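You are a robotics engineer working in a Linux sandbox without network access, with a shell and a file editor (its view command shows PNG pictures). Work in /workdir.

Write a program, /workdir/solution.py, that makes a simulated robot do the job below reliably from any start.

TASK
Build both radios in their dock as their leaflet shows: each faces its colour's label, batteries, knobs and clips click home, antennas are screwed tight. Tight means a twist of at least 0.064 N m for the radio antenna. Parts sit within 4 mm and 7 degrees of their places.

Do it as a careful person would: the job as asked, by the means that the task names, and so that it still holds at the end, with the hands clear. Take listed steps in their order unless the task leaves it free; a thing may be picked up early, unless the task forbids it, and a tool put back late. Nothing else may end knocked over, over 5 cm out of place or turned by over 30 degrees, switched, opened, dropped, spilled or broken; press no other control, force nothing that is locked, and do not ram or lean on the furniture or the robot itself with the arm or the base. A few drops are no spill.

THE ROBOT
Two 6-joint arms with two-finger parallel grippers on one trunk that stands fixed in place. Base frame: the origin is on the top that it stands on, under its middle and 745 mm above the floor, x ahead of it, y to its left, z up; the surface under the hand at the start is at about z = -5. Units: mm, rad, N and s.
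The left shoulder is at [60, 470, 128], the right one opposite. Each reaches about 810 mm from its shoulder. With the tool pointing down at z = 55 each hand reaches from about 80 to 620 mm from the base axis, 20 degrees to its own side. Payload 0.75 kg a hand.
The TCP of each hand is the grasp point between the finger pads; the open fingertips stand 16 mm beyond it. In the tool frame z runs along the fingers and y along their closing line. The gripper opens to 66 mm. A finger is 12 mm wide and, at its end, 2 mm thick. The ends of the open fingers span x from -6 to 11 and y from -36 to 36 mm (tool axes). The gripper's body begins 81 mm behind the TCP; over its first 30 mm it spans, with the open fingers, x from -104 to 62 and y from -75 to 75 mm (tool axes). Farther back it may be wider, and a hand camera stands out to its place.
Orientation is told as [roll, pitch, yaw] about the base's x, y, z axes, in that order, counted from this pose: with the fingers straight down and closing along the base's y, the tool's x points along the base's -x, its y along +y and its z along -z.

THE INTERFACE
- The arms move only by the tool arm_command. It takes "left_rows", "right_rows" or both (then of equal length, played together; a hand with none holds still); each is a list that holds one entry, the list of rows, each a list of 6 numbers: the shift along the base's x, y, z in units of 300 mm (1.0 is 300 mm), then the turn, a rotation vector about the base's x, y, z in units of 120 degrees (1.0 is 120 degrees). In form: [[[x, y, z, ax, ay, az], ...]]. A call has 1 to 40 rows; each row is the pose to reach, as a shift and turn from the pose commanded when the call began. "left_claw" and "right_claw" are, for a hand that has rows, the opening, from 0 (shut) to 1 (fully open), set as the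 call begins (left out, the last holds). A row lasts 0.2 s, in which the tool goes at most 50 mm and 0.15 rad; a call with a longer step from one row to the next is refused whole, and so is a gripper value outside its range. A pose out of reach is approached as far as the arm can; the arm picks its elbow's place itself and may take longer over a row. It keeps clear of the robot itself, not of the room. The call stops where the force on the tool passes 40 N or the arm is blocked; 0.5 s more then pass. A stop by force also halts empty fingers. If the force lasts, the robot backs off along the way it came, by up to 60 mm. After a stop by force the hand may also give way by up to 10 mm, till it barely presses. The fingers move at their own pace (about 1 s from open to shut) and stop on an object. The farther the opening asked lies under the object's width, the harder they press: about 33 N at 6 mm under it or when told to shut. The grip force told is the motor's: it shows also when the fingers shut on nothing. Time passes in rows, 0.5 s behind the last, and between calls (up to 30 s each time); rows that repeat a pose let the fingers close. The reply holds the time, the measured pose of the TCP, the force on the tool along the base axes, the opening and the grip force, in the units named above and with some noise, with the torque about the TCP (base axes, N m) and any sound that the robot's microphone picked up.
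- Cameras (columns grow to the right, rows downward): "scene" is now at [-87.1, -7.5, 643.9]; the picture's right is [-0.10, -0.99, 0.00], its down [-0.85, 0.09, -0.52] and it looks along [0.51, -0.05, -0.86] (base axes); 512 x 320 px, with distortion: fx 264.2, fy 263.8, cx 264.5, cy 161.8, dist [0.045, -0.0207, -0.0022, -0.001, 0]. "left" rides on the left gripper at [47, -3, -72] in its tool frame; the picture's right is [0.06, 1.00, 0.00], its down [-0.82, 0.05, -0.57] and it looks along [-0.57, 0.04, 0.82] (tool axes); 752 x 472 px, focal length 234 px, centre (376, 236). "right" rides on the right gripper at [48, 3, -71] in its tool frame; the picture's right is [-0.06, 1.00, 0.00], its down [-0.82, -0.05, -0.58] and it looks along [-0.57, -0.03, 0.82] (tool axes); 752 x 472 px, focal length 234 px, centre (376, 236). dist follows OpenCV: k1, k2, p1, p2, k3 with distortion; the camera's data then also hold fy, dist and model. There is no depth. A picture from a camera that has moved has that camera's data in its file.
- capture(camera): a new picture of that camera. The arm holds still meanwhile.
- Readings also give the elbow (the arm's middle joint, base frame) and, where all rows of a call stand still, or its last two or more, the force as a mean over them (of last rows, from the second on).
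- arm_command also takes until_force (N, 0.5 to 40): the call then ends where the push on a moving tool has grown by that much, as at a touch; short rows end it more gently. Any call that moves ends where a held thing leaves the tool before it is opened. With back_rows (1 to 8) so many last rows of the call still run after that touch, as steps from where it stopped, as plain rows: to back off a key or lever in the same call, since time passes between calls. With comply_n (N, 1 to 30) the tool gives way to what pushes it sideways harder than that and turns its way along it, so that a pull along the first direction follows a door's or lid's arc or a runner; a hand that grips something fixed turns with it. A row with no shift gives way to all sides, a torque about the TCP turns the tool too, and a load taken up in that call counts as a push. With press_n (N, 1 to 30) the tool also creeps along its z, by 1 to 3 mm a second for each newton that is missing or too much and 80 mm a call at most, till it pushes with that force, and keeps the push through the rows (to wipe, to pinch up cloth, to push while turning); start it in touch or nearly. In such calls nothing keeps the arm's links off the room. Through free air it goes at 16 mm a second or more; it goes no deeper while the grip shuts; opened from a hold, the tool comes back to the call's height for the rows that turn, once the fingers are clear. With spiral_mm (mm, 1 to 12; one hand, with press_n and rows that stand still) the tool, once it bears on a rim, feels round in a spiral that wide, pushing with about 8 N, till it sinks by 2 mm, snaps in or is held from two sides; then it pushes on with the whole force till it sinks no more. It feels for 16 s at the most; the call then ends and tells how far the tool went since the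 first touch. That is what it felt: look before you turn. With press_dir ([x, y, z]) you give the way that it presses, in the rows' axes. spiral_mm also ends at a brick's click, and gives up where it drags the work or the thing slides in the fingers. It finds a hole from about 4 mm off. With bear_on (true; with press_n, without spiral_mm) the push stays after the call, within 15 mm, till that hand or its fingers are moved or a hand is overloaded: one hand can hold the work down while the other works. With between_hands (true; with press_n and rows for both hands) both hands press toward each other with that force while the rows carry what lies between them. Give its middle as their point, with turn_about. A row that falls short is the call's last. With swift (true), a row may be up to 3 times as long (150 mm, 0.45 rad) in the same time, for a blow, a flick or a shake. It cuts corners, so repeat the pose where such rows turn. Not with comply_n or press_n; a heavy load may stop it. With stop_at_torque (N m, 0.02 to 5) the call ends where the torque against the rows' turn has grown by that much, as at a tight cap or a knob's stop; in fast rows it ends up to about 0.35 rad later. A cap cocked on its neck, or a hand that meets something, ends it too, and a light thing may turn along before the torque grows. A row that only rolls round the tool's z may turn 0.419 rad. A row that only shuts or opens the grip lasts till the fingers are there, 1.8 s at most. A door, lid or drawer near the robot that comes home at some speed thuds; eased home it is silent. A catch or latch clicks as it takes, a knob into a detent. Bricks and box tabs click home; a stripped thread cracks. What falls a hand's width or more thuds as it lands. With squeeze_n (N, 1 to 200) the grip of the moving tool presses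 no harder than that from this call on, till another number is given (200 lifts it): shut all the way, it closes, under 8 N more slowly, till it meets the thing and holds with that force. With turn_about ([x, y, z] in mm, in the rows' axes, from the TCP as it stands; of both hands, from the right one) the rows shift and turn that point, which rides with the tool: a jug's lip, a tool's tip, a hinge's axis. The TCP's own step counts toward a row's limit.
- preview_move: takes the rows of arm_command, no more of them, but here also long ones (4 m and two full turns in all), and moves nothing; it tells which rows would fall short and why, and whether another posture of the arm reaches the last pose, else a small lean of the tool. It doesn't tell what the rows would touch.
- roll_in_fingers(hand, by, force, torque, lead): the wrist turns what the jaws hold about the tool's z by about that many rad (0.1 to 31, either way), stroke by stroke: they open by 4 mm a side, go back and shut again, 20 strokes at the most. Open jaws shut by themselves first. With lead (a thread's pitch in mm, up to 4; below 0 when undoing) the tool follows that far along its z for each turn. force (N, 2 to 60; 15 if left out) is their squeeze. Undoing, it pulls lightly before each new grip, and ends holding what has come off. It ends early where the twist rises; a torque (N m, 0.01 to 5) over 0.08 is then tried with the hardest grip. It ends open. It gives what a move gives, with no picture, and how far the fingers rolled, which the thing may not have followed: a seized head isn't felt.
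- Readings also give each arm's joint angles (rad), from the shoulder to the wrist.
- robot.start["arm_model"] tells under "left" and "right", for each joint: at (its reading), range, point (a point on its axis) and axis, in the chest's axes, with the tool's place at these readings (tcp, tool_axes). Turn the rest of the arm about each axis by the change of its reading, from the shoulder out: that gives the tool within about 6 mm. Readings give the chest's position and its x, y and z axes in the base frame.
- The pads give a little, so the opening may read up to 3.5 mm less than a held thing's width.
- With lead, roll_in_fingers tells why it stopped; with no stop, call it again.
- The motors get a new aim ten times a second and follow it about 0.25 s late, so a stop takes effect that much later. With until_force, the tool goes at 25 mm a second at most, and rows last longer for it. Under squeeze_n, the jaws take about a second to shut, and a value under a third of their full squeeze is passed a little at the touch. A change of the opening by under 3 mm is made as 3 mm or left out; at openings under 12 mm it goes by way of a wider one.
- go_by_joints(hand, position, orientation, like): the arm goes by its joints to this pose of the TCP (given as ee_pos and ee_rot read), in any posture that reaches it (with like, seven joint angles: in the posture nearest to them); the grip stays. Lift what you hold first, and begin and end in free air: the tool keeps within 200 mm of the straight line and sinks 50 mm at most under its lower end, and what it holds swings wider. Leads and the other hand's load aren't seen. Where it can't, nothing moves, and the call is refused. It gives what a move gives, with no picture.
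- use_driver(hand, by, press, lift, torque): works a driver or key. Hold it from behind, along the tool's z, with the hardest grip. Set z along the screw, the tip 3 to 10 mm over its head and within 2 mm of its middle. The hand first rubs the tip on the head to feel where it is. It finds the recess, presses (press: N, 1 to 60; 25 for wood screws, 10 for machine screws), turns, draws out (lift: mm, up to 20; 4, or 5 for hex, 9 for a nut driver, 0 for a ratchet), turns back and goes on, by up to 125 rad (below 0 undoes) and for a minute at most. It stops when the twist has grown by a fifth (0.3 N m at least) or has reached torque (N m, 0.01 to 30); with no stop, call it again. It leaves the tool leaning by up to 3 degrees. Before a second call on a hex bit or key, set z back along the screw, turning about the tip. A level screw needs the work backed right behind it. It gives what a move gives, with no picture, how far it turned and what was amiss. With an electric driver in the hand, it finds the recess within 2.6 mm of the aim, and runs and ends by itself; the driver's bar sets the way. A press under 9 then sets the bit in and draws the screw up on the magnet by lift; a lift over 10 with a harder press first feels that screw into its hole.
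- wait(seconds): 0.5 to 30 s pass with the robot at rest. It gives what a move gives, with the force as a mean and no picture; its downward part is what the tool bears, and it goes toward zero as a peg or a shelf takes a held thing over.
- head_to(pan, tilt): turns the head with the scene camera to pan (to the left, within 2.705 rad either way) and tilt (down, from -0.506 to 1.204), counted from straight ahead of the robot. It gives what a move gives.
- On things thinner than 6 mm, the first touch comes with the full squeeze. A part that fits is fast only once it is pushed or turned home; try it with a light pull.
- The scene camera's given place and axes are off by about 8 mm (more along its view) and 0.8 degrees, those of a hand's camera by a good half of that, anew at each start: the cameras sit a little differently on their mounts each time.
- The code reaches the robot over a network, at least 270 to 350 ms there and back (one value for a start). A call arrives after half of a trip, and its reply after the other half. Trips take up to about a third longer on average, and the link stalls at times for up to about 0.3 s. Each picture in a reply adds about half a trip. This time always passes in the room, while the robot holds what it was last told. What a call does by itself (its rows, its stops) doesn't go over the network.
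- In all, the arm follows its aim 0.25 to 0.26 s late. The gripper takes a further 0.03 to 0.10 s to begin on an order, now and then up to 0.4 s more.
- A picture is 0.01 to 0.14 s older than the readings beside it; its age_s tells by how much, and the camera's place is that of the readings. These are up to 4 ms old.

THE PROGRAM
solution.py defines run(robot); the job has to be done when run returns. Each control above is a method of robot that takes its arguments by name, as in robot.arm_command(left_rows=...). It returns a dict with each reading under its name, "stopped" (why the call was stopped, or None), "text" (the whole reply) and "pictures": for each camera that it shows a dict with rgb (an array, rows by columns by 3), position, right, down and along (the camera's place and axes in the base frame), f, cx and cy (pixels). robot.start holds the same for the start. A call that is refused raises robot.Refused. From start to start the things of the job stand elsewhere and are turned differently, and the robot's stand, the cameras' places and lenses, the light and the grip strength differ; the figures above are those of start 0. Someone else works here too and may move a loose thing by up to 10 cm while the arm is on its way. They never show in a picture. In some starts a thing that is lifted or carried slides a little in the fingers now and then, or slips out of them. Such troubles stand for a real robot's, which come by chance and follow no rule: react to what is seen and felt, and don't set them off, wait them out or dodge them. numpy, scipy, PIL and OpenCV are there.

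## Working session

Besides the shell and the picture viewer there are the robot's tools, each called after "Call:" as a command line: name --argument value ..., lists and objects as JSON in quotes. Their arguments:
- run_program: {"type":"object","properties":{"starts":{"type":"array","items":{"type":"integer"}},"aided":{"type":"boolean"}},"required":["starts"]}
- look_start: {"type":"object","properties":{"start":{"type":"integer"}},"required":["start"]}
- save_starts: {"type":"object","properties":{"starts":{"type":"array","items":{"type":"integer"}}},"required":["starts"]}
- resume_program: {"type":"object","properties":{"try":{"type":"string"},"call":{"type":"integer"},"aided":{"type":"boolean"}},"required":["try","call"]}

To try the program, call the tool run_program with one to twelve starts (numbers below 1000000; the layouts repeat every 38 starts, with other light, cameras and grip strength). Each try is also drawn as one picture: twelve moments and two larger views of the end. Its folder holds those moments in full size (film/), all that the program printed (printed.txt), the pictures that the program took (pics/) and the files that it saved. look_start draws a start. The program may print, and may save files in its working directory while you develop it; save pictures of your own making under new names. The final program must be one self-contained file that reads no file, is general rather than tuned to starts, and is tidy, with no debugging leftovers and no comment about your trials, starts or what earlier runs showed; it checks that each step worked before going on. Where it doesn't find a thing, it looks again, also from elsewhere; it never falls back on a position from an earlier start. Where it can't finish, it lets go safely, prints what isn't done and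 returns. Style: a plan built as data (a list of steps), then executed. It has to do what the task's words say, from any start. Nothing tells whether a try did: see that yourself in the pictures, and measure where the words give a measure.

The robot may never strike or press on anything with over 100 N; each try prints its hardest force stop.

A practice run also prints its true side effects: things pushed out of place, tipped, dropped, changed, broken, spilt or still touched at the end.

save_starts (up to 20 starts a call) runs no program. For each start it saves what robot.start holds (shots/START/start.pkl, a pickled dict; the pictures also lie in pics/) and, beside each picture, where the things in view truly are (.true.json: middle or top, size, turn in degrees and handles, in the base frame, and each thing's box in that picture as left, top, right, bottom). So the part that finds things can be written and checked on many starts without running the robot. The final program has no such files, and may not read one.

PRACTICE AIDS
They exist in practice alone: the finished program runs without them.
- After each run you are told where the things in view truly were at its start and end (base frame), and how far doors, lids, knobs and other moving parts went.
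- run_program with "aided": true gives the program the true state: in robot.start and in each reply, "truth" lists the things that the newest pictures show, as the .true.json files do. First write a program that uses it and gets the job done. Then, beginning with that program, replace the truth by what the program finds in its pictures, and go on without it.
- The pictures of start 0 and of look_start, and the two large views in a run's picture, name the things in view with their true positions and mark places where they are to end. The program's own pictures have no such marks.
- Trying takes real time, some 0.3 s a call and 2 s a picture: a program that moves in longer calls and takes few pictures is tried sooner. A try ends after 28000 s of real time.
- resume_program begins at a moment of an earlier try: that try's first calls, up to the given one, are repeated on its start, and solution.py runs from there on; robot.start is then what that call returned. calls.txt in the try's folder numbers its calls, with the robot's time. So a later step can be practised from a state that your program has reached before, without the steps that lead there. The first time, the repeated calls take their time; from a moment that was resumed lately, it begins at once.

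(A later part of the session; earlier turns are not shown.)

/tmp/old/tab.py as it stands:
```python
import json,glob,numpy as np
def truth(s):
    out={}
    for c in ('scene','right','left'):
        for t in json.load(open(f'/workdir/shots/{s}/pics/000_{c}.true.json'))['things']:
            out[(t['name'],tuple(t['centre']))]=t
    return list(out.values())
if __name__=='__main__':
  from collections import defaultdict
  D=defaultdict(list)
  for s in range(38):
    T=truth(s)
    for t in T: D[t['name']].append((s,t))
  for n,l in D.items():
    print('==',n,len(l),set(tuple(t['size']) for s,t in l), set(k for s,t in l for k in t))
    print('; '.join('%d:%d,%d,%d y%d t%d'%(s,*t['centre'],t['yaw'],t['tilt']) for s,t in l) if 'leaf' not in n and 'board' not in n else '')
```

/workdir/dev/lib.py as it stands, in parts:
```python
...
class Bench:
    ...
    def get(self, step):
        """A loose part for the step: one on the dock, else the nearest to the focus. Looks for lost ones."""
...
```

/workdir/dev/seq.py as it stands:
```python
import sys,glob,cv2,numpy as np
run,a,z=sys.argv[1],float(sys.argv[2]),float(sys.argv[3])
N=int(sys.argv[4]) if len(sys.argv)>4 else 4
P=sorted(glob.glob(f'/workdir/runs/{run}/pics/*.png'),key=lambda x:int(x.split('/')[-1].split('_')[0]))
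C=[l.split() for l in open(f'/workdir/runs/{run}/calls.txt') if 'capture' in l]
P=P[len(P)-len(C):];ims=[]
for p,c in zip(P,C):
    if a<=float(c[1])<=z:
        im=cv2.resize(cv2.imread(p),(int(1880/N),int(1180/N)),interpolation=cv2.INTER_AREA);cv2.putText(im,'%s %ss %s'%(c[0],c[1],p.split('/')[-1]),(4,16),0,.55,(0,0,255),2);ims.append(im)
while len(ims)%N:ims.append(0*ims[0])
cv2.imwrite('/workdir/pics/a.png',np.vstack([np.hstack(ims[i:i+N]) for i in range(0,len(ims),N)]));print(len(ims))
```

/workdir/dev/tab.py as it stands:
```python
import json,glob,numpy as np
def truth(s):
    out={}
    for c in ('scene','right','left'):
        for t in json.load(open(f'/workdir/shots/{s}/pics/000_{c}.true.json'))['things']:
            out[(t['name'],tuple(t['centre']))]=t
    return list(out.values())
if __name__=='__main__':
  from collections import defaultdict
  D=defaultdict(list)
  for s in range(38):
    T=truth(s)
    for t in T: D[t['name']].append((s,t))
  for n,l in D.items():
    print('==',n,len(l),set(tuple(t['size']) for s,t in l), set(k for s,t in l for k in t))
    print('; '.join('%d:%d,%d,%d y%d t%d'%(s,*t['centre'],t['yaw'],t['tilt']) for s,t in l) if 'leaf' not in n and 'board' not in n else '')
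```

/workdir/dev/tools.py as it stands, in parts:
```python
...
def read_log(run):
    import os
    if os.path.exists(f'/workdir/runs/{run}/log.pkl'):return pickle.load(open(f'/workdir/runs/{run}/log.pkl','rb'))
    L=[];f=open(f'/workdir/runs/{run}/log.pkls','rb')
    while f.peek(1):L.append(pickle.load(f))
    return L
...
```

```bash
cd /workdir && python dev/seq.py 060_start7066 200 310 3; grep -n "" runs/060_start7066/trace.txt | tail -22 | cut -c1-200
```

```text
9
11:  found clip (378.8 -24 4.3) 0.69/0.94 tilt 73 err 0.9
12:  found grey knob (353.4 -83.2 7.7) 0.84/0.98 tilt 88 hole -0.05 err 0.6
13:  found grey knob (-98.1 -85.9 6.5) 0.81/0.91 tilt 89 hole 0.01 err 1.2
14:saved state0.pkl at call 46
15:  #48 grey knob 1.00 true (348.8 -72.9 7.1) err (0.1 -0.3 0.2) tilt 90/88
16:  confirm 0.84 41.97 -0.04
17:  gripped 13.0 (-0.1 0 0.5 0.2 0.2 0)
18:  #58 grey knob 0.99 moved (0 0 -0.1 0 1.2 0) true (244.9 -0.6 42.3) err (-0.1 0.5 0) tilt 90/89
19:  parked (1.4 -0.3 -0.4 0 -0.3 -0.1) (-0.2 0 5.9)
20:  found clip (378.3 -24 4) 0.76/0.95 tilt 72 err 0.7
21:== clip 1 right 38.03 (375.8 40.7 -6.3) (-0.1 -0.9 0.3) lean [23, 23] (0, 0, 0) SHOVE
22:  #73 clip 0.87 true (381.9 7.8 -6.8) err (-0.3 0.4 0.5) tilt 72/72
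23:  confirm 0.8 34.59 
24:  shoved (-5.7 32.5 0) (-6 32.4 0.3) (-1.8 -1.7 2.8) 0.0
25:  found clip (376.4 13.9 3.5) 0.74/0.90 tilt 73 err 0.2
26:== clip 1 right 15.2 (156.7 81.8 -6.3) (-0.2 -0.9 0.3) lean [6, 6] (26.5, 36, 0) SKEW
27:  #89 clip 1.00 true (374.8 46.3 -6.5) err (-0.4 0 0) tilt 72/73
28:  confirm 0.91 75.31 
29:  gripped 22.9 (0.5 0 0.1 -0.3 0.2 0)
30:  #97 clip 1.00 moved (0 -0.1 -1 0.9 1.1 0.4) true (157.7 83.7 35.6) err (-0.4 -0.5 0.2) tilt 71/71
31:  parked (2.2 -1.9 0.4 0 -0.2 0.1) (-0.1 -1.2 9.4)
32:  found clip (152 48 3.5) 0.63/0.74 tilt 72 err 0.7
```

View /workdir/pics/a.png

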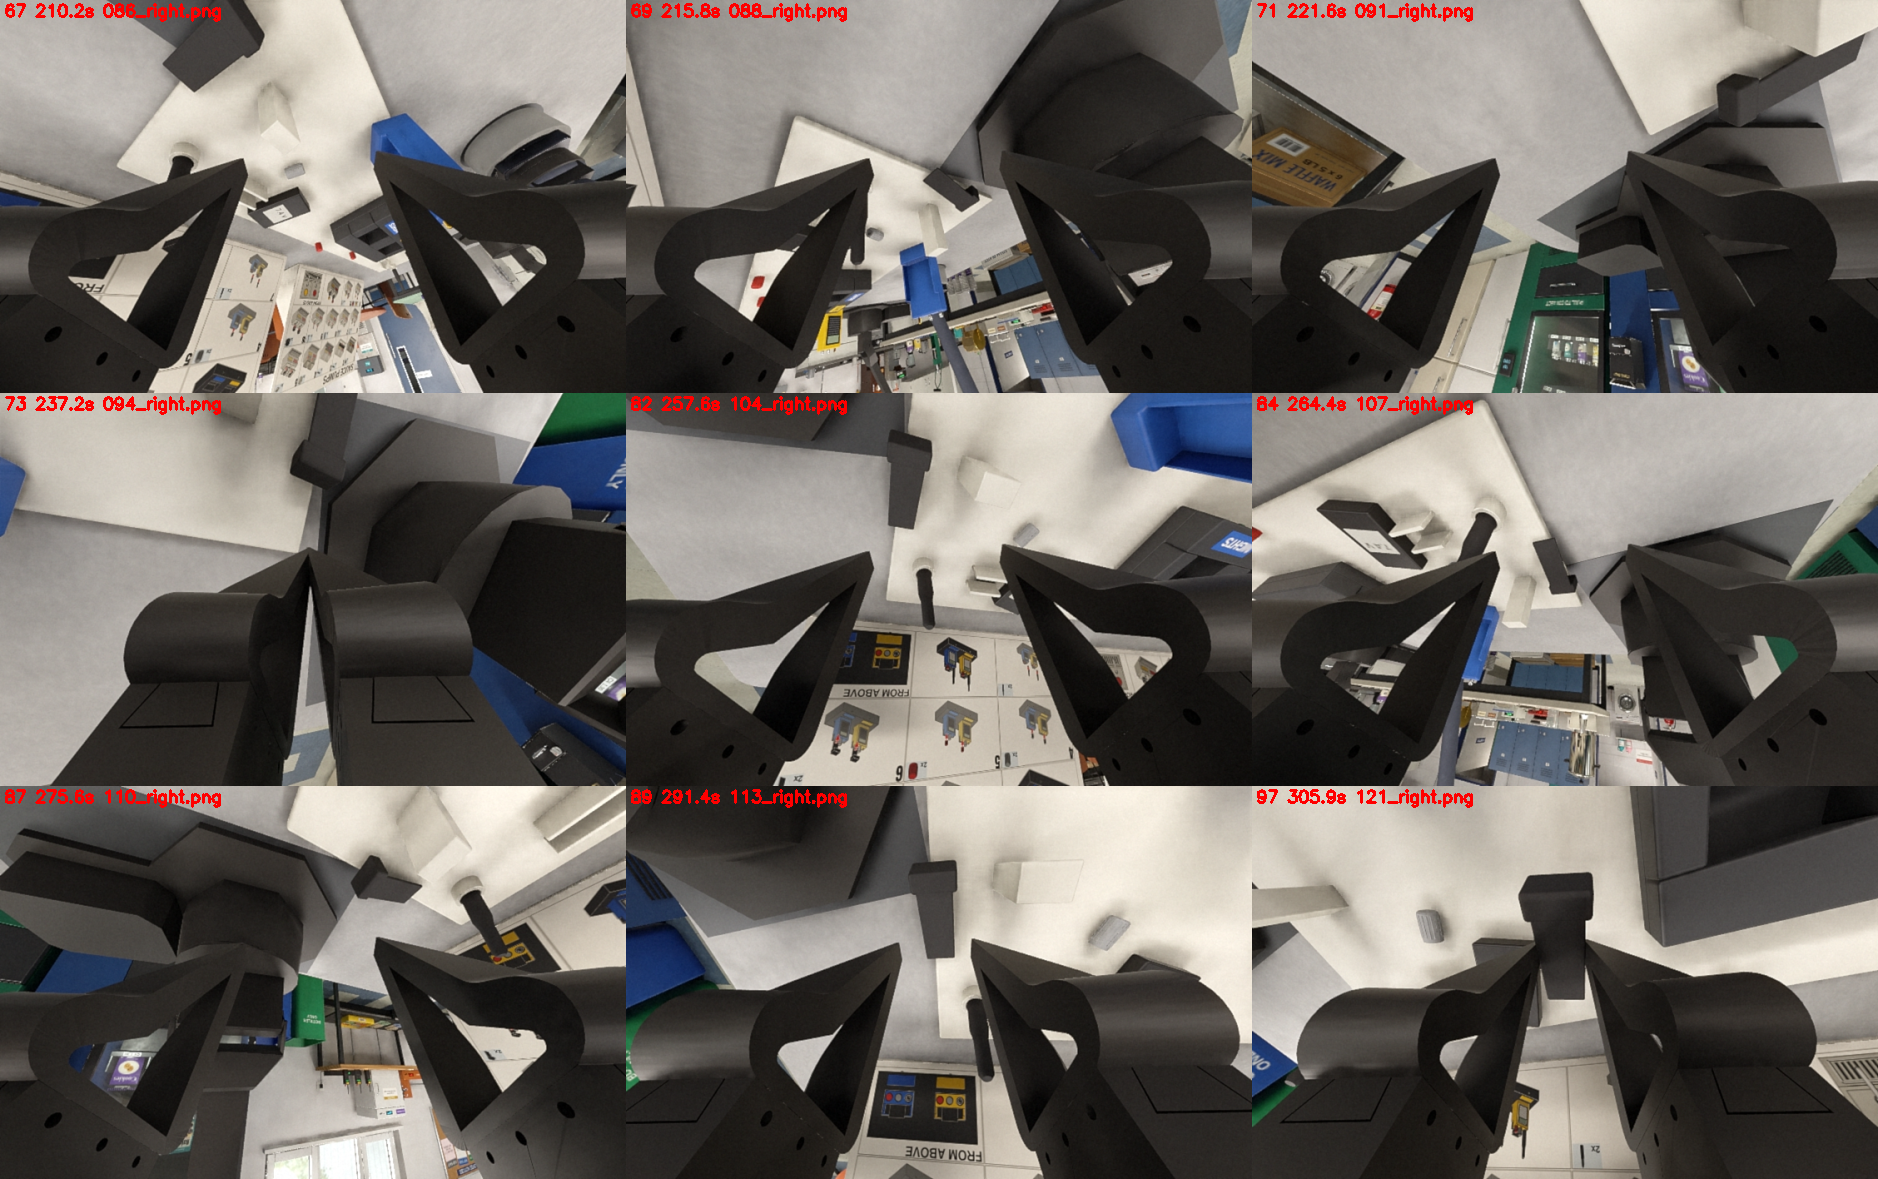

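```bash
cd /workdir && ls runs/060_start7066 | head -20; cat dev/x_aid.py; sed -n 1,60p dev/tools.py
```

```text
calls.txt
film
film.png
log.pkls
pics
printed.txt
solution.py
state0.pkl
trace.txt
v0048.jpg
v0058.jpg
v0073.jpg
v0089.jpg
v0097.jpg


import pickle
np.set_printoptions(precision=1,suppress=True,linewidth=200)
class Rec:
    """Wraps the robot, logs calls."""
    def __init__(s,r): s._r=r;s.start=r.start;s.Refused=r.Refused;s.log=[('start',{},r.start)];s.f=open('log.pkls','wb');pickle.dump(s.log[0],s.f)
    def __getattr__(s,n):
        def f(**kw):
            o=getattr(s._r,n)(**kw);pickle.dump((n,kw,o),s.f);s.f.flush();s.log.append((n,kw,{k:v for k,v in o.items() if k!='pictures'}))
            x=[l for l in o.get('text','').split('\n') if l and not l.startswith(('left','right','chest','head','time_s','stops so far'))]
            if x and n!='capture':trace('  [%d %s]'%(len(s.log)-1,n),' | '.join(x)[:300])
            return o
        return f
def true_dock(T):
    A=sorted([t['centre'] for t in T if 'antenna' in t['name']],key=lambda c:-c[1]);A=np.array(A,float)
    R=rot(swing(X,unit((A[-1]-A[0])*(1,1,0))));return pose((A[0]+A[-1])/2-R@(0,70,42.5),R)
HALF={'body':59,'battery':39,'clip':34,'grey':11,'red':8.5,'antenna':42.5,'leaflet':132.5}
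def true_pose(t,dock):
    h=[v for k,v in HALF.items() if k in t['name']]
    return inv(dock)@pose(t['centre'],rot(Z*t['yaw']*DEG)@rot(X*t['tilt']*DEG))@pose(-Z*(h[0] if h else 0))
KN={'yellow radio body':YELLOW_BODY,'blue radio body':BLUE_BODY,'battery pack':BATTERIES,'belt clip':CLIPS,'grey channel knob':GREY_KNOBS,'red volume knob':RED_KNOBS,'radio antenna':ANTENNAS}
def use_truth(b):
    T=[]
    for n,kw,o in b.robot.log:
        for t in o.get('truth') or []:
            if not any(t['name']==u['name'] and length(np.subtract(t['centre'],u['centre']))<14 for u in T):T.append(t)
    b.D=true_dock(T)
    b.scenery[-2:]=[Thing(LEAFLET,true_pose(t,b.D)) for t in T if 'leaf' in t['name']]
    b.parts=[Part(KN[t['name']],true_pose(t,b.D)) for t in T if t['name'] in KN]
    for p in b.parts:p.views=[v for v in b.views if v.shows(p.middle[None])[0] and length(v.eye-p.middle)<400]
def tell(b,part):
    T=[t for t in b.robot.log[-1][2].get('truth') or [] if KN.get(t['name']) is part.kind]
    if T:
        t=min(T,key=lambda t:length(true_pose(t,b.D)[:3,3]-part.pose[:3,3]))
        trace('   truth',part.kind.name,true_pose(t,b.D)[:3,3],'tilt',t['tilt'],'rv',rotvec(true_pose(t,b.D)[:3,:3])/DEG,'| est',part.pose[:3,3],rotvec(part.pose[:3,:3])/DEG if not part.kind.round else part.pose[:3,2]/DEG)
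import sys,types
_m=types.ModuleType('lib');_m.__dict__.update({k:v for k,v in globals().items() if not k.startswith('__')});sys.modules['lib']=_m
for _v in list(_m.__dict__.values()):
    if isinstance(_v,type) and _v.__module__ in('<run_path>','__main__'):_v.__module__='lib'
def _named(robot):
    d={k:v for k,v in _m.__dict__.items() if isinstance(v,(Shape,Thing,Kind))};d.update({'STAND%d'%i:t for i,t in enumerate(STANDS)});d['robot']=robot;return d
def save(b,name):
    ids={id(v):k for k,v in _named(b.robot).items()}
    class P(pickle.Pickler):
        def persistent_id(s,o):return ids.get(id(o))
    with open(name,'wb') as f:P(f).dump((b,b.robot.start));pickle.dump(DICE.bit_generator.state,f)
    trace('saved',name,'at call',len(b.robot.log)-1)
def restore(robot,name):
    class U(pickle.Unpickler):
        def persistent_load(s,k):return _named(robot)[k]
    f=open(name,'rb');b,robot.start=U(f).load();DICE.bit_generator.state=pickle.load(f) if f.peek(1) else DICE.bit_generator.state;return b
def nearest_truth(b,o,kind,at):
    T=[t for t in o.get('truth') or [] if KN.get(t['name']) is kind]
    return min(T,key=lambda t:length(true_pose(t,b.D)[:3,3]-at)) if T and hasattr(b,'D') else None
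def debug_view(b,v,part,share,step=None):
    n=len(b.robot.log)-1;t=nearest_truth(b,b.robot.log[-1][2],part.kind,part.pose[:3,3]);o=['  #%d'%n,part.kind.name,'%.2f'%share]
    if step is not None:o+=['moved',step*[1,1,1,57,57,57]]
    if t:
        P=true_pose(t,b.D);m=part.kind.shape.middle*Z;o+=['true',carry(P,m)-part.pose[:3,:3]@m,'err',carry(part.pose,m)-carry(P,m),'tilt %d/%.0f'%(t['tilt'],np.arccos(part.pose[2,2]*.999999)/DEG)]
    trace(*o)
    z=2
    if getattr(debug_view,'n',0)!=n:debug_view.im=cv2.resize(v.rgb[:400,126:626,::-1],None,fx=z,fy=z,interpolation=cv2.INTER_CUBIC)
    debug_view.n=n;im=debug_view.im
    for p in (v.project(v.outline(part,b.things())[0])+.5-(126,0))*z-.5:cv2.circle(im,(int(p[0]*8),int(p[1]*8)),5,(0,255,0),-1,cv2.LINE_AA,3)
    cv2.imwrite('v%04d.jpg'%n,im)
def debug_truth(b,arm,step):
    t=nearest_truth(b,b.robot.capture(camera=arm.name),step.kind,b.seat(step)[:3,3])
    if t:trace('     true',true_pose(t,b.D)[:3,3],t['yaw'],t['tilt'])
def debug_guess(b,p,ok):
    if not hasattr(b,'D'):
        T=[t for n,kw,o in b.robot.log for t in o.get('truth') or []]
        if T:b.D=true_dock(T)
    o=['  found' if ok else '     rejected',p.kind.name,p.middle,'%.2f/%.2f'%p.score,'tilt %.0f'%(np.arccos(p.pose[2,2]*.99999)/DEG)]+(['hole %.2f'%hole_on_top(p)] if p.kind in KNOBS else [])
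    T=[t for n,kw,r in b.robot.log[-60:] for t in r.get('truth') or [] if KN.get(t['name']) is p.kind]
    if T:o+=['err %.1f'%min(length(carry(inv(b.D),t['centre'])-p.middle) for t in T)]
    if ok or p.score[0]>.6:trace(*o)
def _gs(v):return {k:x for k,x in v.__dict__.items() if k not in('tone','white')}|{'blurred':{}}
View.__getstate__=_gs
import sys,pickle,json,glob,time
sys.path.insert(0,'/workdir/dev')
from lib import *
import lib
from mont import mont
from tab import truth
np.set_printoptions(precision=2,suppress=True,linewidth=200)
def draw(v,things,z=2,bx=None,tag=None,col=(0,255,0),others=()):
    bx=bx or (0,0,v.rgb.shape[1],v.rgb.shape[0])
    im=cv2.warpAffine(v.rgb[...,::-1].copy(),np.array([[z,0,-bx[0]*z+(z-1)/2],[0,z,-bx[1]*z+(z-1)/2]],float),(int((bx[2]-bx[0])*z),int((bx[3]-bx[1])*z)),flags=cv2.INTER_CUBIC)
    if things:
        for p in (v.project(v.outlines(things,others)[0])+.5-bx[:2])*z-.5:cv2.circle(im,(int(p[0]*8),int(p[1]*8)),5,col,-1,cv2.LINE_AA,3)
    if tag is not None: cv2.putText(im,str(tag),(3,14),0,.5,(0,0,255),1)
    return im
def around(v,p,r):
    u=v.project(np.array(p)[None])[0];return (int(u[0])-r,int(u[1])-r,int(u[0])+r,int(u[1])+r)
def show(ims,cols,name='a'):cv2.imwrite(f'/workdir/pics/{name}.png',mont(ims,cols))
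def true_dock(T):
    A=sorted([t['centre'] for t in T if 'antenna' in t['name']],key=lambda c:-c[1]);A=np.array(A,float)
    R=rot(swing(X,unit((A[-1]-A[0])*(1,1,0))));return pose((A[0]+A[-1])/2-R@(0,70,42.5),R)
HALF={'body':59,'battery':39,'clip':34,'grey':11,'red':8.5,'antenna':42.5,'leaflet':132.5}
def true_pose(t,dock):
    h=[v for k,v in HALF.items() if k in t['name']]
    return inv(dock)@pose(t['centre'],rot(Z*t['yaw']*DEG)@rot(X*t['tilt']*DEG))@pose(-Z*(h[0] if h else 0))
def read_log(run):
    import os
    if os.path.exists(f'/workdir/runs/{run}/log.pkl'):return pickle.load(open(f'/workdir/runs/{run}/log.pkl','rb'))
    L=[];f=open(f'/workdir/runs/{run}/log.pkls','rb')
    while f.peek(1):L.append(pickle.load(f))
    return L
class Fake:
    def __init__(s,start):s.start=start
    def capture(s,**k):return s.next
    def arm_command(s,**k):return s.start
def rebuild(run,upto=18):
    L=read_log(run);r=Fake(L[0][2]);b=Bench(r);b.truth={}
    for n,kw,o in L:
        if len(b.views)>=upto:break
        for t in o.get('truth') or []:b.truth[t['name'],tuple(np.round(np.array(t['centre'])/1))]=t
        r.next=o
        if n=='capture':
            if kw['camera']=='scene':b.find_bearings()
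            else:
                a=b.arms[kw['camera']=='right'];b.look(a);vs=[v for v in b.views if v.arm is a]
                if len(vs)==9:b.see_fingers(a,vs)
        else:
            for a in b.arms:a.read(o)
    T=[]
    for l in b.leaflets:place_leaflet(l,b.views)
    for t in b.truth.values():
        if not any(t['name']==u['name'] and length(np.subtract(t['centre'],u['centre']))<14 for u in T):T.append(t)
    b.truth=T;b.D=true_dock(T)
    return b
KN={'yellow radio body':YELLOW_BODY,'blue radio body':BLUE_BODY,'battery pack':BATTERIES,'belt clip':CLIPS,'grey channel knob':GREY_KNOBS,'red volume knob':RED_KNOBS,'radio antenna':ANTENNAS}
def true_bench(s):
    st=pickle.load(open(f'/workdir/shots/{s}/start.pkl','rb'));b=Bench(Fake(st));T=truth(s);D=true_dock(T)
    b.scenery+=[Thing(TRUNK,inv(D))]+[Thing(ARM_BASE,inv(D)@a.shoulder) for a in b.arms]
    for l,t in zip(b.leaflets,[t for t in T if 'leaf' in t['name']]):l.pose=true_pose(t,D)
    for a in b.arms:a.model=Calibration(inv(D)@a.shoulder,a.mount);a.joints=a.rest;a.base=Thing(ARM_BASE,inv(D)@a.shoulder)
    b.parts=[Part(KN[t['name']],true_pose(t,D)) for t in T if t['name'] in KN]
```

```bash
cd /workdir && cat src/g_bench.py
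```

```text
# ---------------------------------------------------------------- what the robot knows

TABLE_AREA = (-560, -320, 0), (560, 290, 1)
SLIP = 12  # how far a load may slide out of the fingers on its way
SLOTS = np.array([(s * x, 70, 8.0) for s in SIDES for x in (261, 279)])
HOLDERS = {ANTENNAS: [pose((s * 345, 70, 0)) for s in SIDES]}


def inside(spot, area):
    return all(area[0][k] < spot[k] < area[1][k] for k in (0, 1))


def around(spot, reach):
    return (spot[0] - reach, spot[1] - reach, 0), (spot[0] + reach, spot[1] + reach, 1)


class Bench:
    """The arms, the things on the table and the pictures taken of them."""

    def __init__(self, robot, needed=()):
        self.robot, self.arms = robot, [Arm(robot, side) for side in SIDES]
        self.leaflets = [Thing(LEAFLET, pose((side * 270, 250, TABLE_Z))) for side in SIDES]
        self.scenery, self.parts, self.views = FIXTURES + self.leaflets, [], []
        self.radios, self.needed = {}, list(needed)
        self.focus = self.lost_at = None  # where the part in work was put down; where a part went missing
        self.overview, self.barred = None, []  # the head's view; tool poses that could not be reached
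        self.losses = 0  # how often a part was lost since one was last found where it was expected
        self.searches = 0  # how often the whole table was searched in the step at hand

    def other(self, arm):
        return self.arms[arm.side < 0]

    def things(self, *apart):
        return [thing for thing in self.scenery + self.parts if thing not in apart]

    def obstacles(self, arm, *apart):
        return self.things(arm.load, *apart) + arm_as_things(self.other(arm))

    def seat(self, step):
        return self.radios.get(step.side, DOCK).pose @ pose(step.seat)

    def admit(self, part):
        self.parts.append(part.flip(X) if part.kind in KNOBS and hole_on_top(part) > 0 else part)

    def forget(self, part):
        self.parts.remove(part)
        self.lost_at, self.views, self.losses = part.middle if self.losses % 3 < 2 else None, [], self.losses + 1

    def confirm(self, part, view):
        """Brings a part's pose up to date by a new view; a part that is not there any more is forgotten."""
        for older in (4, 0):
            part.views = [view] + part.views[:older]
            self.refit(part, part.views, pose(part.middle), doubt((2, 2, .3), (.7, .7, 4)))
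            share = self.share(part, [view])
            if share > .7:
                break
        contrast, amount = clearness(part, [view], self.things())
        debug_view(self, view, part, share)  # DEBUG
        trace("  confirm", float(contrast / (amount + .01)), float(amount), float(hole_on_top(part)) if part.kind in KNOBS else "")  # DEBUG
        if part.kind in KNOBS and hole_on_top(part) > .05:
            part.flip(X).doubtful = share < .4
            raise Setback("the %s lies the other way round" % part.kind.name)
        least_share, least_contrast = max(.6 - .2 * self.losses, .3), .27 if part.kind is GREY_KNOBS else .35
        if amount > 8 and (share < least_share or contrast / amount < least_contrast - .03 * min(self.losses, 3)):
            self.forget(part)
            raise Setback("the %s is not where it was" % part.kind.name)
        self.losses = 0

    def is_free(self, part, frame):
        points = carry(frame, part.shape.points)
        return all(other.distance(points).min() > 2 for other in self.parts if other is not part)

    def travel(self, arm, goal, gap=None):
        balls = hand_balls(max(arm.gap, gap or 0), arm.load and arm.load.shape, arm.grasp)
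        if arm.load:
            balls.append(balls[-1] + (0, 0, SLIP, 0))
        way = find_way(arm, goal, balls, self.obstacles(arm))
        if way is None:
            raise Setback("no free way for the %s arm" % arm.name)
        arm.follow(arm.paced(way), gap, dwell=2)

    def withdraw(self, arm):
        if np.abs(arm.joints - arm.rest).max() > .1:
            self.travel(arm, arm.rest)

    @contextmanager
    def trying(self, tool):
        """Bars a tool pose from later plans if what is done with it ends in a setback."""
        self.barred.append(tool)
        yield
        self.barred.pop()

    def reach(self, arm, tool, gap=None):
        self.withdraw(self.other(arm))
        with self.trying(tool):
            self.travel(arm, np.clip(arm.model.joints(arm.eased(tool)), LOWEST - .05, HIGHEST + .05), gap)

    def find_bearings(self):
        for arm in self.arms:
            arm.follow(arm.paced([arm.rest]), OPEN)
        for pan, tilt in ((0, 1), (.35, .9), (-.35, .9), (0, .7), (0, 1.2)):
            picture = self.robot.capture(camera="scene")["pictures"]["scene"]
            self.overview = View(picture, camera_pose(picture))
            base = find_dock(self.overview)
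            if base is not None:
                break
            self.robot.head_to(pan=pan, tilt=tilt)
        else:
            raise Setback("the dock was not found")
        self.scenery.append(Thing(TRUNK, base))
        for arm in self.arms:
            arm.model = Calibration(base @ arm.shoulder, arm.mount)
            arm.base = Thing(ARM_BASE, arm.model.shoulder())
            self.scenery.append(arm.base)

    def look(self, arm):
        view = arm.capture()
        if arm.load:
            arm.load.pose = arm.tool @ inv(arm.grasp)
        if locate_camera(view, arm.model.camera_doubt(arm.joints), self.parts) > .5:
            arm.model.add(arm.joints, view.pose, fixture_pull(view, self.parts, 2))
        self.views.append(view)
        return view

    def refit(self, part, views, pivot, spread, reach=12):
        """Lays a part on the views' edges, so many pixels off at most; its spread is about the pivot pose.

        Returns the share of its outline that fits.
        """
        before, things = part.pose, self.things()
        attached, axes = inv(pivot) @ before, np.kron(np.eye(2), pivot[:3, :3])
        spread, outlines = axes @ spread @ axes.T, [view.outline(part, things) for view in views]
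        ballots = [view.ballot(outline, pivot[:3, 3], reach)
                   for view, outline in zip(views, outlines) if len(outline[0])]

        def merit(frames, slack):
            steps = change(pivot, frames)
            return sum(count(steps, slack) for count in ballots) - .5 * (steps @ np.linalg.inv(spread) * steps).sum(1)

        def pull(frame, reach):
            part.pose = frame @ attached
            return sum(view.pull(view.outline(part, things), frame[:3, 3], reach) for view in views)

        start = hunt(pivot, 2 * spread, merit, (4, 3, 3, 2, 2))
        part.pose = settle(start, pull, (4, 3, 2, 2), spread, pivot) @ attached
        if part.kind.round:
            part.pose = pose(part.pose[:3, 3], rot(swing(before[:3, 2], part.pose[:3, 2])) @ before[:3, :3])
        return self.share(part, views)

    def support(self, part, views):
        return sum(view.support(view.outline(part, self.things())) for view in views)

    def share(self, part, views):
        return share_of(self.support(part, views))

    def identify(self, kind, middles, views):
        """The part that these rough poses of its middle lead to, and how clearly the views show it (0 to 1)."""
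        things = self.things()
        guesses = best_first(sharpened(kind, middle, views[:5], things) for middle in middles)
        parts = [part for merit, part in guesses[:3] if merit > .1]
        if not parts:
            return 0, None
        if not kind.round:
            parts += [Part(kind, parts[0].pose, views).flip(axis) for axis in (X, Y, Z)]
        if kind is CLIPS:
            parts += laid_flat(parts[0])
        for part in parts:
            self.refit(part, views, pose(part.middle), doubt(2, 1.5 if kind in KNOBS else 5), 8)
        part = max(parts, key=lambda part: (
            self.has_room(part), (clearness(part, views, things) + self.support(part, views)) @ (1, -.5)))
        contrast, amount = clearness(part, views, things)
        score = contrast / (amount + part.shape.radius / 2)
        return (score + self.share(part, views)) / 2 - off_grey(part, views) if kind is GREY_KNOBS else score, part

    def missing(self):
        wanted = Counter(self.needed)
        wanted.subtract(part.kind for part in self.loose())
        return [kind for kind, count in wanted.items() if count > 0]

    def loose(self):
        return [part for part in self.parts if part not in self.radios.values()]

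    def has_room(self, part):
        points, others = carry(part.pose, part.shape.points), [other for other in self.parts if other is not part]
        depths = [points[:, 2] - ground_under(points)] + [thing.distance(points) for thing in self.things(part, DOCK)]
        return (points[:, 2].min() > TABLE_Z - 3.5 and all(np.mean(depth < -2) < .2 for depth in depths)
                and all(part.distance(other.middle) > 0 < other.distance(part.middle) for other in others)
                and all(length(part.middle - other.middle) > 6 for other in others if other.kind is part.kind))

    def find_by_ink(self, ink, area):
        """Guesses, each a score and a part, at the missing parts of this ink."""
        clues = [(view, evidence(view, ink, self.things())) for view in self.views]
        for patch in inked_patches(clues, area):
            def worth(clue):
                told = sample(clue[1], clue[0].project(patch + 15 * Z), True, 0) != 0
                return told.mean() / length(clue[0].eye - patch.mean(0)) ** 2

            near, guesses = sorted(clues, key=worth, reverse=True)[:8], [(0, None)]
            for kind in self.missing():
                if kind.ink == ink and 9 * len(patch) > kind.footprint / 3 and guesses[-1][0] < .7:
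                    middles = [holder @ pose(kind.shape.middle) for holder in HOLDERS.get(kind, []) * 2
                               if length(patch - holder[:3, 3]).min() < 15]
                    middles += rough_poses(kind, patch, near, 10)
                    guesses.append(self.identify(kind, middles, [view for view, _ in near[:6]]))
            yield best_first(guesses)[0]

    def find_grey(self, area):
        """Guesses at the grey knobs, which hardly differ from the ground."""
        turns = [rot(Z * heading * DEG) @ rot(X * 90 * DEG) for heading in range(0, 180, 20)] + [np.eye(3)]
        for spot in faint_spots(self.views, self.things(), area) + [spot for spot in SLOTS if inside(spot, area)]:
            near = [view for view in sorted(self.views, key=lambda view: length(view.eye - spot))
                    if view.shows(spot) and in_sight(view.eye, spot, self.things())][:6]
            middles = resting(GREY_KNOB, np.array(turns), spot) @ pose(GREY_KNOB.middle)
            if BOARD_RIM.distance(spot * (1, 1, 0)) < 15:
                middles = [*middles, *[pose(spot * (1, 1, 0) + Z, rot(Z * heading * DEG) @ rot(X * tilt * DEG))
                                       for tilt in (55, 90) for heading in range(0, 360 if tilt < 90 else 180, 30)]]
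            yield self.identify(GREY_KNOBS, middles, near)

    def detect(self, area, clear_grey=.55):
        """Looks for the missing parts in the views at hand; clear finds are taken first, as they may hide others."""
        for ink, clear in ((YELLOW, .58), (BLUE, .58), (RED, .58), (DARK, .7), (GREY, clear_grey)):
            while any(kind.ink == ink for kind in self.missing()):
                known, guesses = len(self.parts), self.find_grey(area) if ink == GREY else self.find_by_ink(ink, area)
                for score, part in best_first(guesses):
                    bar = .45 if len(self.parts) == known and ink != GREY else clear
                    if part:  # DEBUG
                        part.score = score, self.share(part, part.views)  # DEBUG
                        debug_guess(self, part, score > bar and part.kind in self.missing() and self.has_room(part))  # DEBUG
                    if score > bar and part.kind in self.missing() and self.has_room(part):
                        self.admit(part)
                        part.doubtful = (ink == GREY or score < clear or self.share(part, part.views) < .84
                                         or (part.kind in KNOBS and hole_on_top(part) > -.2))
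                if len(self.parts) == known:
                    break
            for view in self.views:
                view.blurred.clear()

    def viewpoints(self, arm, points, lowest):
        """Free postures from which the hand's camera looks down on the points, and how well each shows each point."""
        low, high = points.min(0) - 120, points.max(0) + 120
        lean = rot(DICE.normal(size=(2000, 3)) * (.25, .25, 0))
        tools = pose(DICE.uniform((*low[:2], lowest), (*high[:2], 215), (2000, 3)),
                     lean @ rot(Z * DICE.uniform(-np.pi, np.pi, (2000, 1))) @ DOWN)
        joints = arm.model.joints(tools[lean[:, 2, 2] > .87])
        joints = np.vstack([joints[within_limits(joints)], arm.rest])
        room = arm_room(arm, joints, hand_balls(OPEN), self.obstacles(arm), 35)
        joints = joints[room >= room.max()]
        probe = View(self.robot.start["pictures"][arm.name], arm.mount)
        probe.blind = probe.cover(fingers_at(np.eye(4), OPEN), 25)
        probe.blind[:30] = probe.blind[:, :60] = probe.blind[:, -60:] = 1
        cameras = arm.model.camera(joints)
        nearness = np.minimum(1, (lowest + 90) / length(points - cameras[:, None, :3, 3]))
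        return joints, probe.shows(carry(arm.mount @ inv(cameras), points)) * nearness ** 3

    def tour(self, arm, joints, worth, count):
        """Looks from those of the postures that together show the most."""
        seen, novelty, views = np.zeros(worth.shape[1]), np.ones(len(joints)), []
        self.withdraw(self.other(arm))
        for _ in range(2 * count):
            best = np.argmax(novelty * (worth / (.5 + seen) ** 2).sum(1))
            novelty = np.minimum(novelty, length(joints - joints[best]))
            with suppress(Setback):
                self.travel(arm, joints[best], OPEN)
                views.append(self.look(arm))
                seen += worth[best]
            if len(views) == count:
                return views
        raise Setback("the %s arm finds no place to look from" % arm.name)

    def sweep(self, arm, area, count, lowest=190):
        return self.tour(arm, *self.viewpoints(arm, lattice(*area, 40).reshape(-1, 3), lowest), count)

    def inspect(self, part):
        """Looks at a doubtful part from close by and from several sides, and makes it out anew."""
        arm, spot, things = self.arms[int(part.middle[0] > 0)], part.middle, self.things(part)
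        joints, worth = self.viewpoints(arm, spot[None], 85)
        best = np.argsort(-worth[:, 0])[:120]
        eyes = arm.model.camera(joints[best])[:, :3, 3]
        free = np.array([[in_sight(eye, spot, things)] for eye in eyes])
        facing = unit(eyes - spot) @ part.pose[:3, :3] * (.7, .7, 1.3)
        views = self.tour(arm, joints[best], worth[best] * free * np.maximum(np.c_[facing, -facing], 0) ** 2, 3)
        self.parts.remove(part)
        known = len(self.parts)
        self.views += [view for view in part.views if view not in self.views]
        self.detect(around(spot, part.shape.radius + 15))
        if len(self.parts) == known:
            score, again = self.identify(part.kind, [part.pose @ pose(part.shape.middle)] * 3, views)
            if score > .6 and self.has_room(again):
                self.admit(again)
        for found in self.parts[known:]:
            found.doubtful = False

    def nooks(self, kind):
        """Groups of spots, with their height over the ground, where such a part shows only by its outline."""
        corner, top = lattice((55, 55, 0), (131, 131, 1), 15).reshape(-1, 3), lattice((-8, -8, 62), (9, 9, 63), 8)
        feet = [carry(arm.base.pose, corner * (1, arm.side, 1)) * (1, 1, 0) for arm in self.arms if kind.ink == DARK]
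        posts = [top + (s * 325, -30, 0) for s in SIDES if kind is CLIPS]
        return [spots.reshape(-1, 3) for spots in (*feet, *posts, lattice((-90, -40, 0), (91, 41, 1), 20))]

    def search_nook(self, step, spots):
        """Looks for the step's part on an arm's foot, on a post, or on the dock and in its seat."""
        kind, shape, middle = step.kind, step.kind.shape, spots.mean(0)
        views = self.sweep(self.arms[int(middle[0] + step.side > 0)], around(middle, 61), 6, 130)
        frames = [frame for turn, penalty in turns_of(kind, 30) if not penalty
                  for frame in lifted(resting(shape, turn, spots), middle[2]) if self.has_room(Part(kind, frame))]
        if DOCK.distance(middle) < 1:
            frames += [self.seat(step) @ pose(Z * height) for height in np.linspace(0, step.mouth, 9)]
        found = best_first(sharpened(kind, frame @ pose(shape.middle), views, self.things()) for frame in frames)
        score, part = self.identify(kind, [part.pose @ pose(shape.middle) for _, part in found[:150]], views)
        if part:  # DEBUG
            part.score = score, self.share(part, part.views)  # DEBUG
            trace("  in nook", middle, len(frames), float(score))  # DEBUG
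            debug_guess(self, part, score > .5 and self.has_room(part))  # DEBUG
        if score > .5 and self.has_room(part):
            self.admit(part)

    def get(self, step):
        """A loose part for the step: one on the dock, else the nearest to the focus. Looks for lost ones."""
        searches, nooks = 0, []
        for _ in range(22):
            parts = [part for part in self.loose() if part.kind is step.kind]
            if self.lost_at is not None:
                spot, self.lost_at = self.lost_at, None
                self.sweep(self.arms[int(spot[0] > 0)], around(spot, 121), 5, 150)
                self.detect(around(spot, 230))
                nooks = [spots for spots in self.nooks(step.kind) if length((spots - spot)[:, :2]).min() < 90]
            elif nooks and step.kind in self.missing():
                self.search_nook(step, nooks.pop())
            elif parts:
                part = min(parts, key=lambda part: (ground_under(part.middle) <= 0, length(part.middle - self.focus)))
                if not part.doubtful:
                    return part
                self.inspect(part)
            elif searches < 3:
                searches, self.searches, self.views = searches + 1, self.searches + 1, []
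                for arm in self.arms:
                    self.sweep(arm, around((arm.side * 260, -10), 261), 6 + 2 * searches, 170)
                self.detect(TABLE_AREA, .57 - .03 * searches)
                nooks = self.nooks(step.kind) if searches == 2 else []
        raise Setback("no %s was found" % step.kind.name)

    def see_fingers(self, arm, views):
        """Calibrates the camera's mount by the fingers, which stand out in the mean of the views."""
        view = View(self.robot.start["pictures"][arm.name], arm.model.mount())
        view.rgb, fingers = np.mean([v.rgb for v in views], 0).astype(np.uint8), fingers_at(np.eye(4), OPEN)

        def pull(mount, reach):
            view.pose = mount
            return view.pull(view.outlines(fingers), view.eye, reach) * np.r_[np.ones(6), -1]

        mount = settle(view.pose, pull, (14, 10, 7, 5, 3, 2, 2), arm.model.spread[12:, 12:] + doubt(.5, .2))
        arm.model.add_fingers(mount, pull(mount, 2))
        blind = view.cover(fingers, 4)
        for view in views:
            view.blind = blind

    def survey(self):
        for arm in self.arms:
            views = self.sweep(arm, around((0, 0), 61), 3) + self.sweep(arm, around((arm.side * 240, -10), 221), 7)
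            self.see_fingers(arm, views)
            arm.base.pose = arm.model.shoulder()
            place_base(arm.base, views)
        for leaflet in self.leaflets:
            place_leaflet(leaflet, [self.overview, *self.views])
        self.detect(TABLE_AREA)
```

```bash
cd /workdir && cat > dev/t_60.py <<'E'
from tools import *
L=read_log('060_start7066')
last=None
for i,(n,kw,o) in enumerate(L):
    T=[t for t in o.get('truth') or [] if 'antenna' in t['name'] and t['centre'][1]<0]
    if 60<i<90:print(i,n,o.get('time_s'),T[0]['centre'] if T else '',o.get('right_ee_pos'),o.get('right_wrist_force'),[ (t['name'][:5],t['centre']) for t in o.get('truth') or [] if 'clip' in t['name'] and t['centre'][1]<0])
E
cd dev && python t_60.py
```

```text
61 arm_command 198.0 [247.0, -341.0, 52.0] [203.9, -238.0, 43.6] [0.1, 1.4, -2.3] [('belt ', [148.0, -357.0, 13.0])]
62 arm_command 199.9 [247.0, -341.0, 52.0] [203.3, -239.9, 33.9] [-0.2, 0.0, 5.9] [('belt ', [148.0, -357.0, 13.0])]
63 arm_command 201.4 [247.0, -341.0, 52.0] [203.4, -239.8, 34.0] [1.8, 1.7, 0.0] [('belt ', [148.0, -357.0, 13.0])]
64 arm_command 202.8 [247.0, -341.0, 52.0] [204.3, -240.1, 34.5] [2.7, 4.2, -2.4] [('belt ', [148.0, -357.0, 13.0])]
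65 arm_command 205.2 [247.0, -341.0, 52.0] [192.3, -249.5, 83.0] [0.5, 0.6, -5.0] [('belt ', [148.0, -357.0, 13.0])]
66 arm_command 209.8 [247.0, -341.0, 52.0] [134.6, -301.1, 131.3] [1.5, 3.5, 1.7] [('belt ', [148.0, -357.0, 13.0])]
67 capture None [247.0, -341.0, 52.0] None None [('belt ', [148.0, -357.0, 13.0])]
68 arm_command 215.4 [247.0, -341.0, 52.0] [231.6, -436.6, 92.2] [-3.6, 0.6, -1.5] [('belt ', [148.0, -357.0, 13.0])]
69 capture None [247.0, -341.0, 52.0] None None [('belt ', [148.0, -357.0, 13.0])]
70 arm_command 221.2 [247.0, -341.0, 52.0] [43.5, -260.6, 113.5] [0.9, 4.1, 1.2] [('belt ', [148.0, -357.0, 13.0])]
71 capture None [247.0, -341.0, 52.0] None None [('belt ', [148.0, -357.0, 13.0])]
72 arm_command 236.8 [247.0, -341.0, 52.0] [66.5, -321.5, 78.3] [1.4, 0.8, 1.7] [('belt ', [148.0, -357.0, 13.0])]
73 capture None [247.0, -341.0, 52.0] None None [('belt ', [148.0, -357.0, 13.0])]
74 arm_command 239.4 [247.0, -341.0, 52.0] [75.1, -334.6, 48.4] [0.1, 0.4, 3.1] [('belt ', [148.0, -357.0, 13.0])]
75 arm_command 240.7 [247.0, -341.0, 52.0] [75.4, -336.6, 48.8] [-0.9, 2.6, -2.1] [('belt ', [148.0, -357.0, 13.0])]
76 arm_command 242.6 [247.0, -341.0, 52.0] [80.3, -342.8, 30.1] [-0.9, 0.6, 2.5] [('belt ', [148.0, -357.0, 13.0])]
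77 arm_command 245.1 [247.0, -341.0, 52.0] [113.8, -342.5, 30.9] [-1.8, -1.7, 2.8] [('belt ', [166.0, -358.0, 13.0])]
78 arm_command 246.5 [247.0, -341.0, 52.0] [115.0, -342.4, 30.8] [-0.4, 1.2, 0.0] [('belt ', [167.0, -358.0, 13.0])]
79 arm_command 247.8 [247.0, -341.0, 52.0] [115.0, -342.4, 30.8] [-0.8, 0.2, 1.5] [('belt ', [167.0, -358.0, 13.0])]
80 arm_command 250.1 [247.0, -341.0, 52.0] [104.6, -328.3, 75.8] [-0.1, 0.9, -4.3] [('belt ', [167.0, -358.0, 13.0])]
81 arm_command 257.2 [265.0, -343.0, 52.0] [195.2, -343.6, 121.8] [-0.8, 0.9, -2.0] [('belt ', [186.0, -362.0, 13.0])]
82 capture None [265.0, -343.0, 52.0] None None [('belt ', [186.0, -362.0, 13.0])]
83 arm_command 264.0 [265.0, -343.0, 52.0] [260.1, -420.0, 95.5] [-4.2, 0.7, -1.4] [('belt ', [186.0, -362.0, 13.0])]
84 capture None [265.0, -343.0, 52.0] None None [('belt ', [186.0, -362.0, 13.0])]
85 arm_command 273.7 [265.0, -343.0, 52.0] [90.7, -330.9, 136.1] [0.7, 4.4, 0.2] [('belt ', [186.0, -362.0, 13.0])]
86 arm_command 275.2 [265.0, -343.0, 52.0] [89.8, -331.7, 135.9] [-0.6, 3.3, 1.1] [('belt ', [186.0, -362.0, 13.0])]
87 capture None [265.0, -343.0, 52.0] None None [('belt ', [186.0, -362.0, 13.0])]
88 arm_command 291.0 [265.0, -343.0, 52.0] [193.8, -355.8, 86.0] [-0.2, -0.2, 2.5] [('belt ', [186.0, -362.0, 13.0])]
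89 capture None [265.0, -343.0, 52.0] None None [('belt ', [186.0, -362.0, 13.0])]
```

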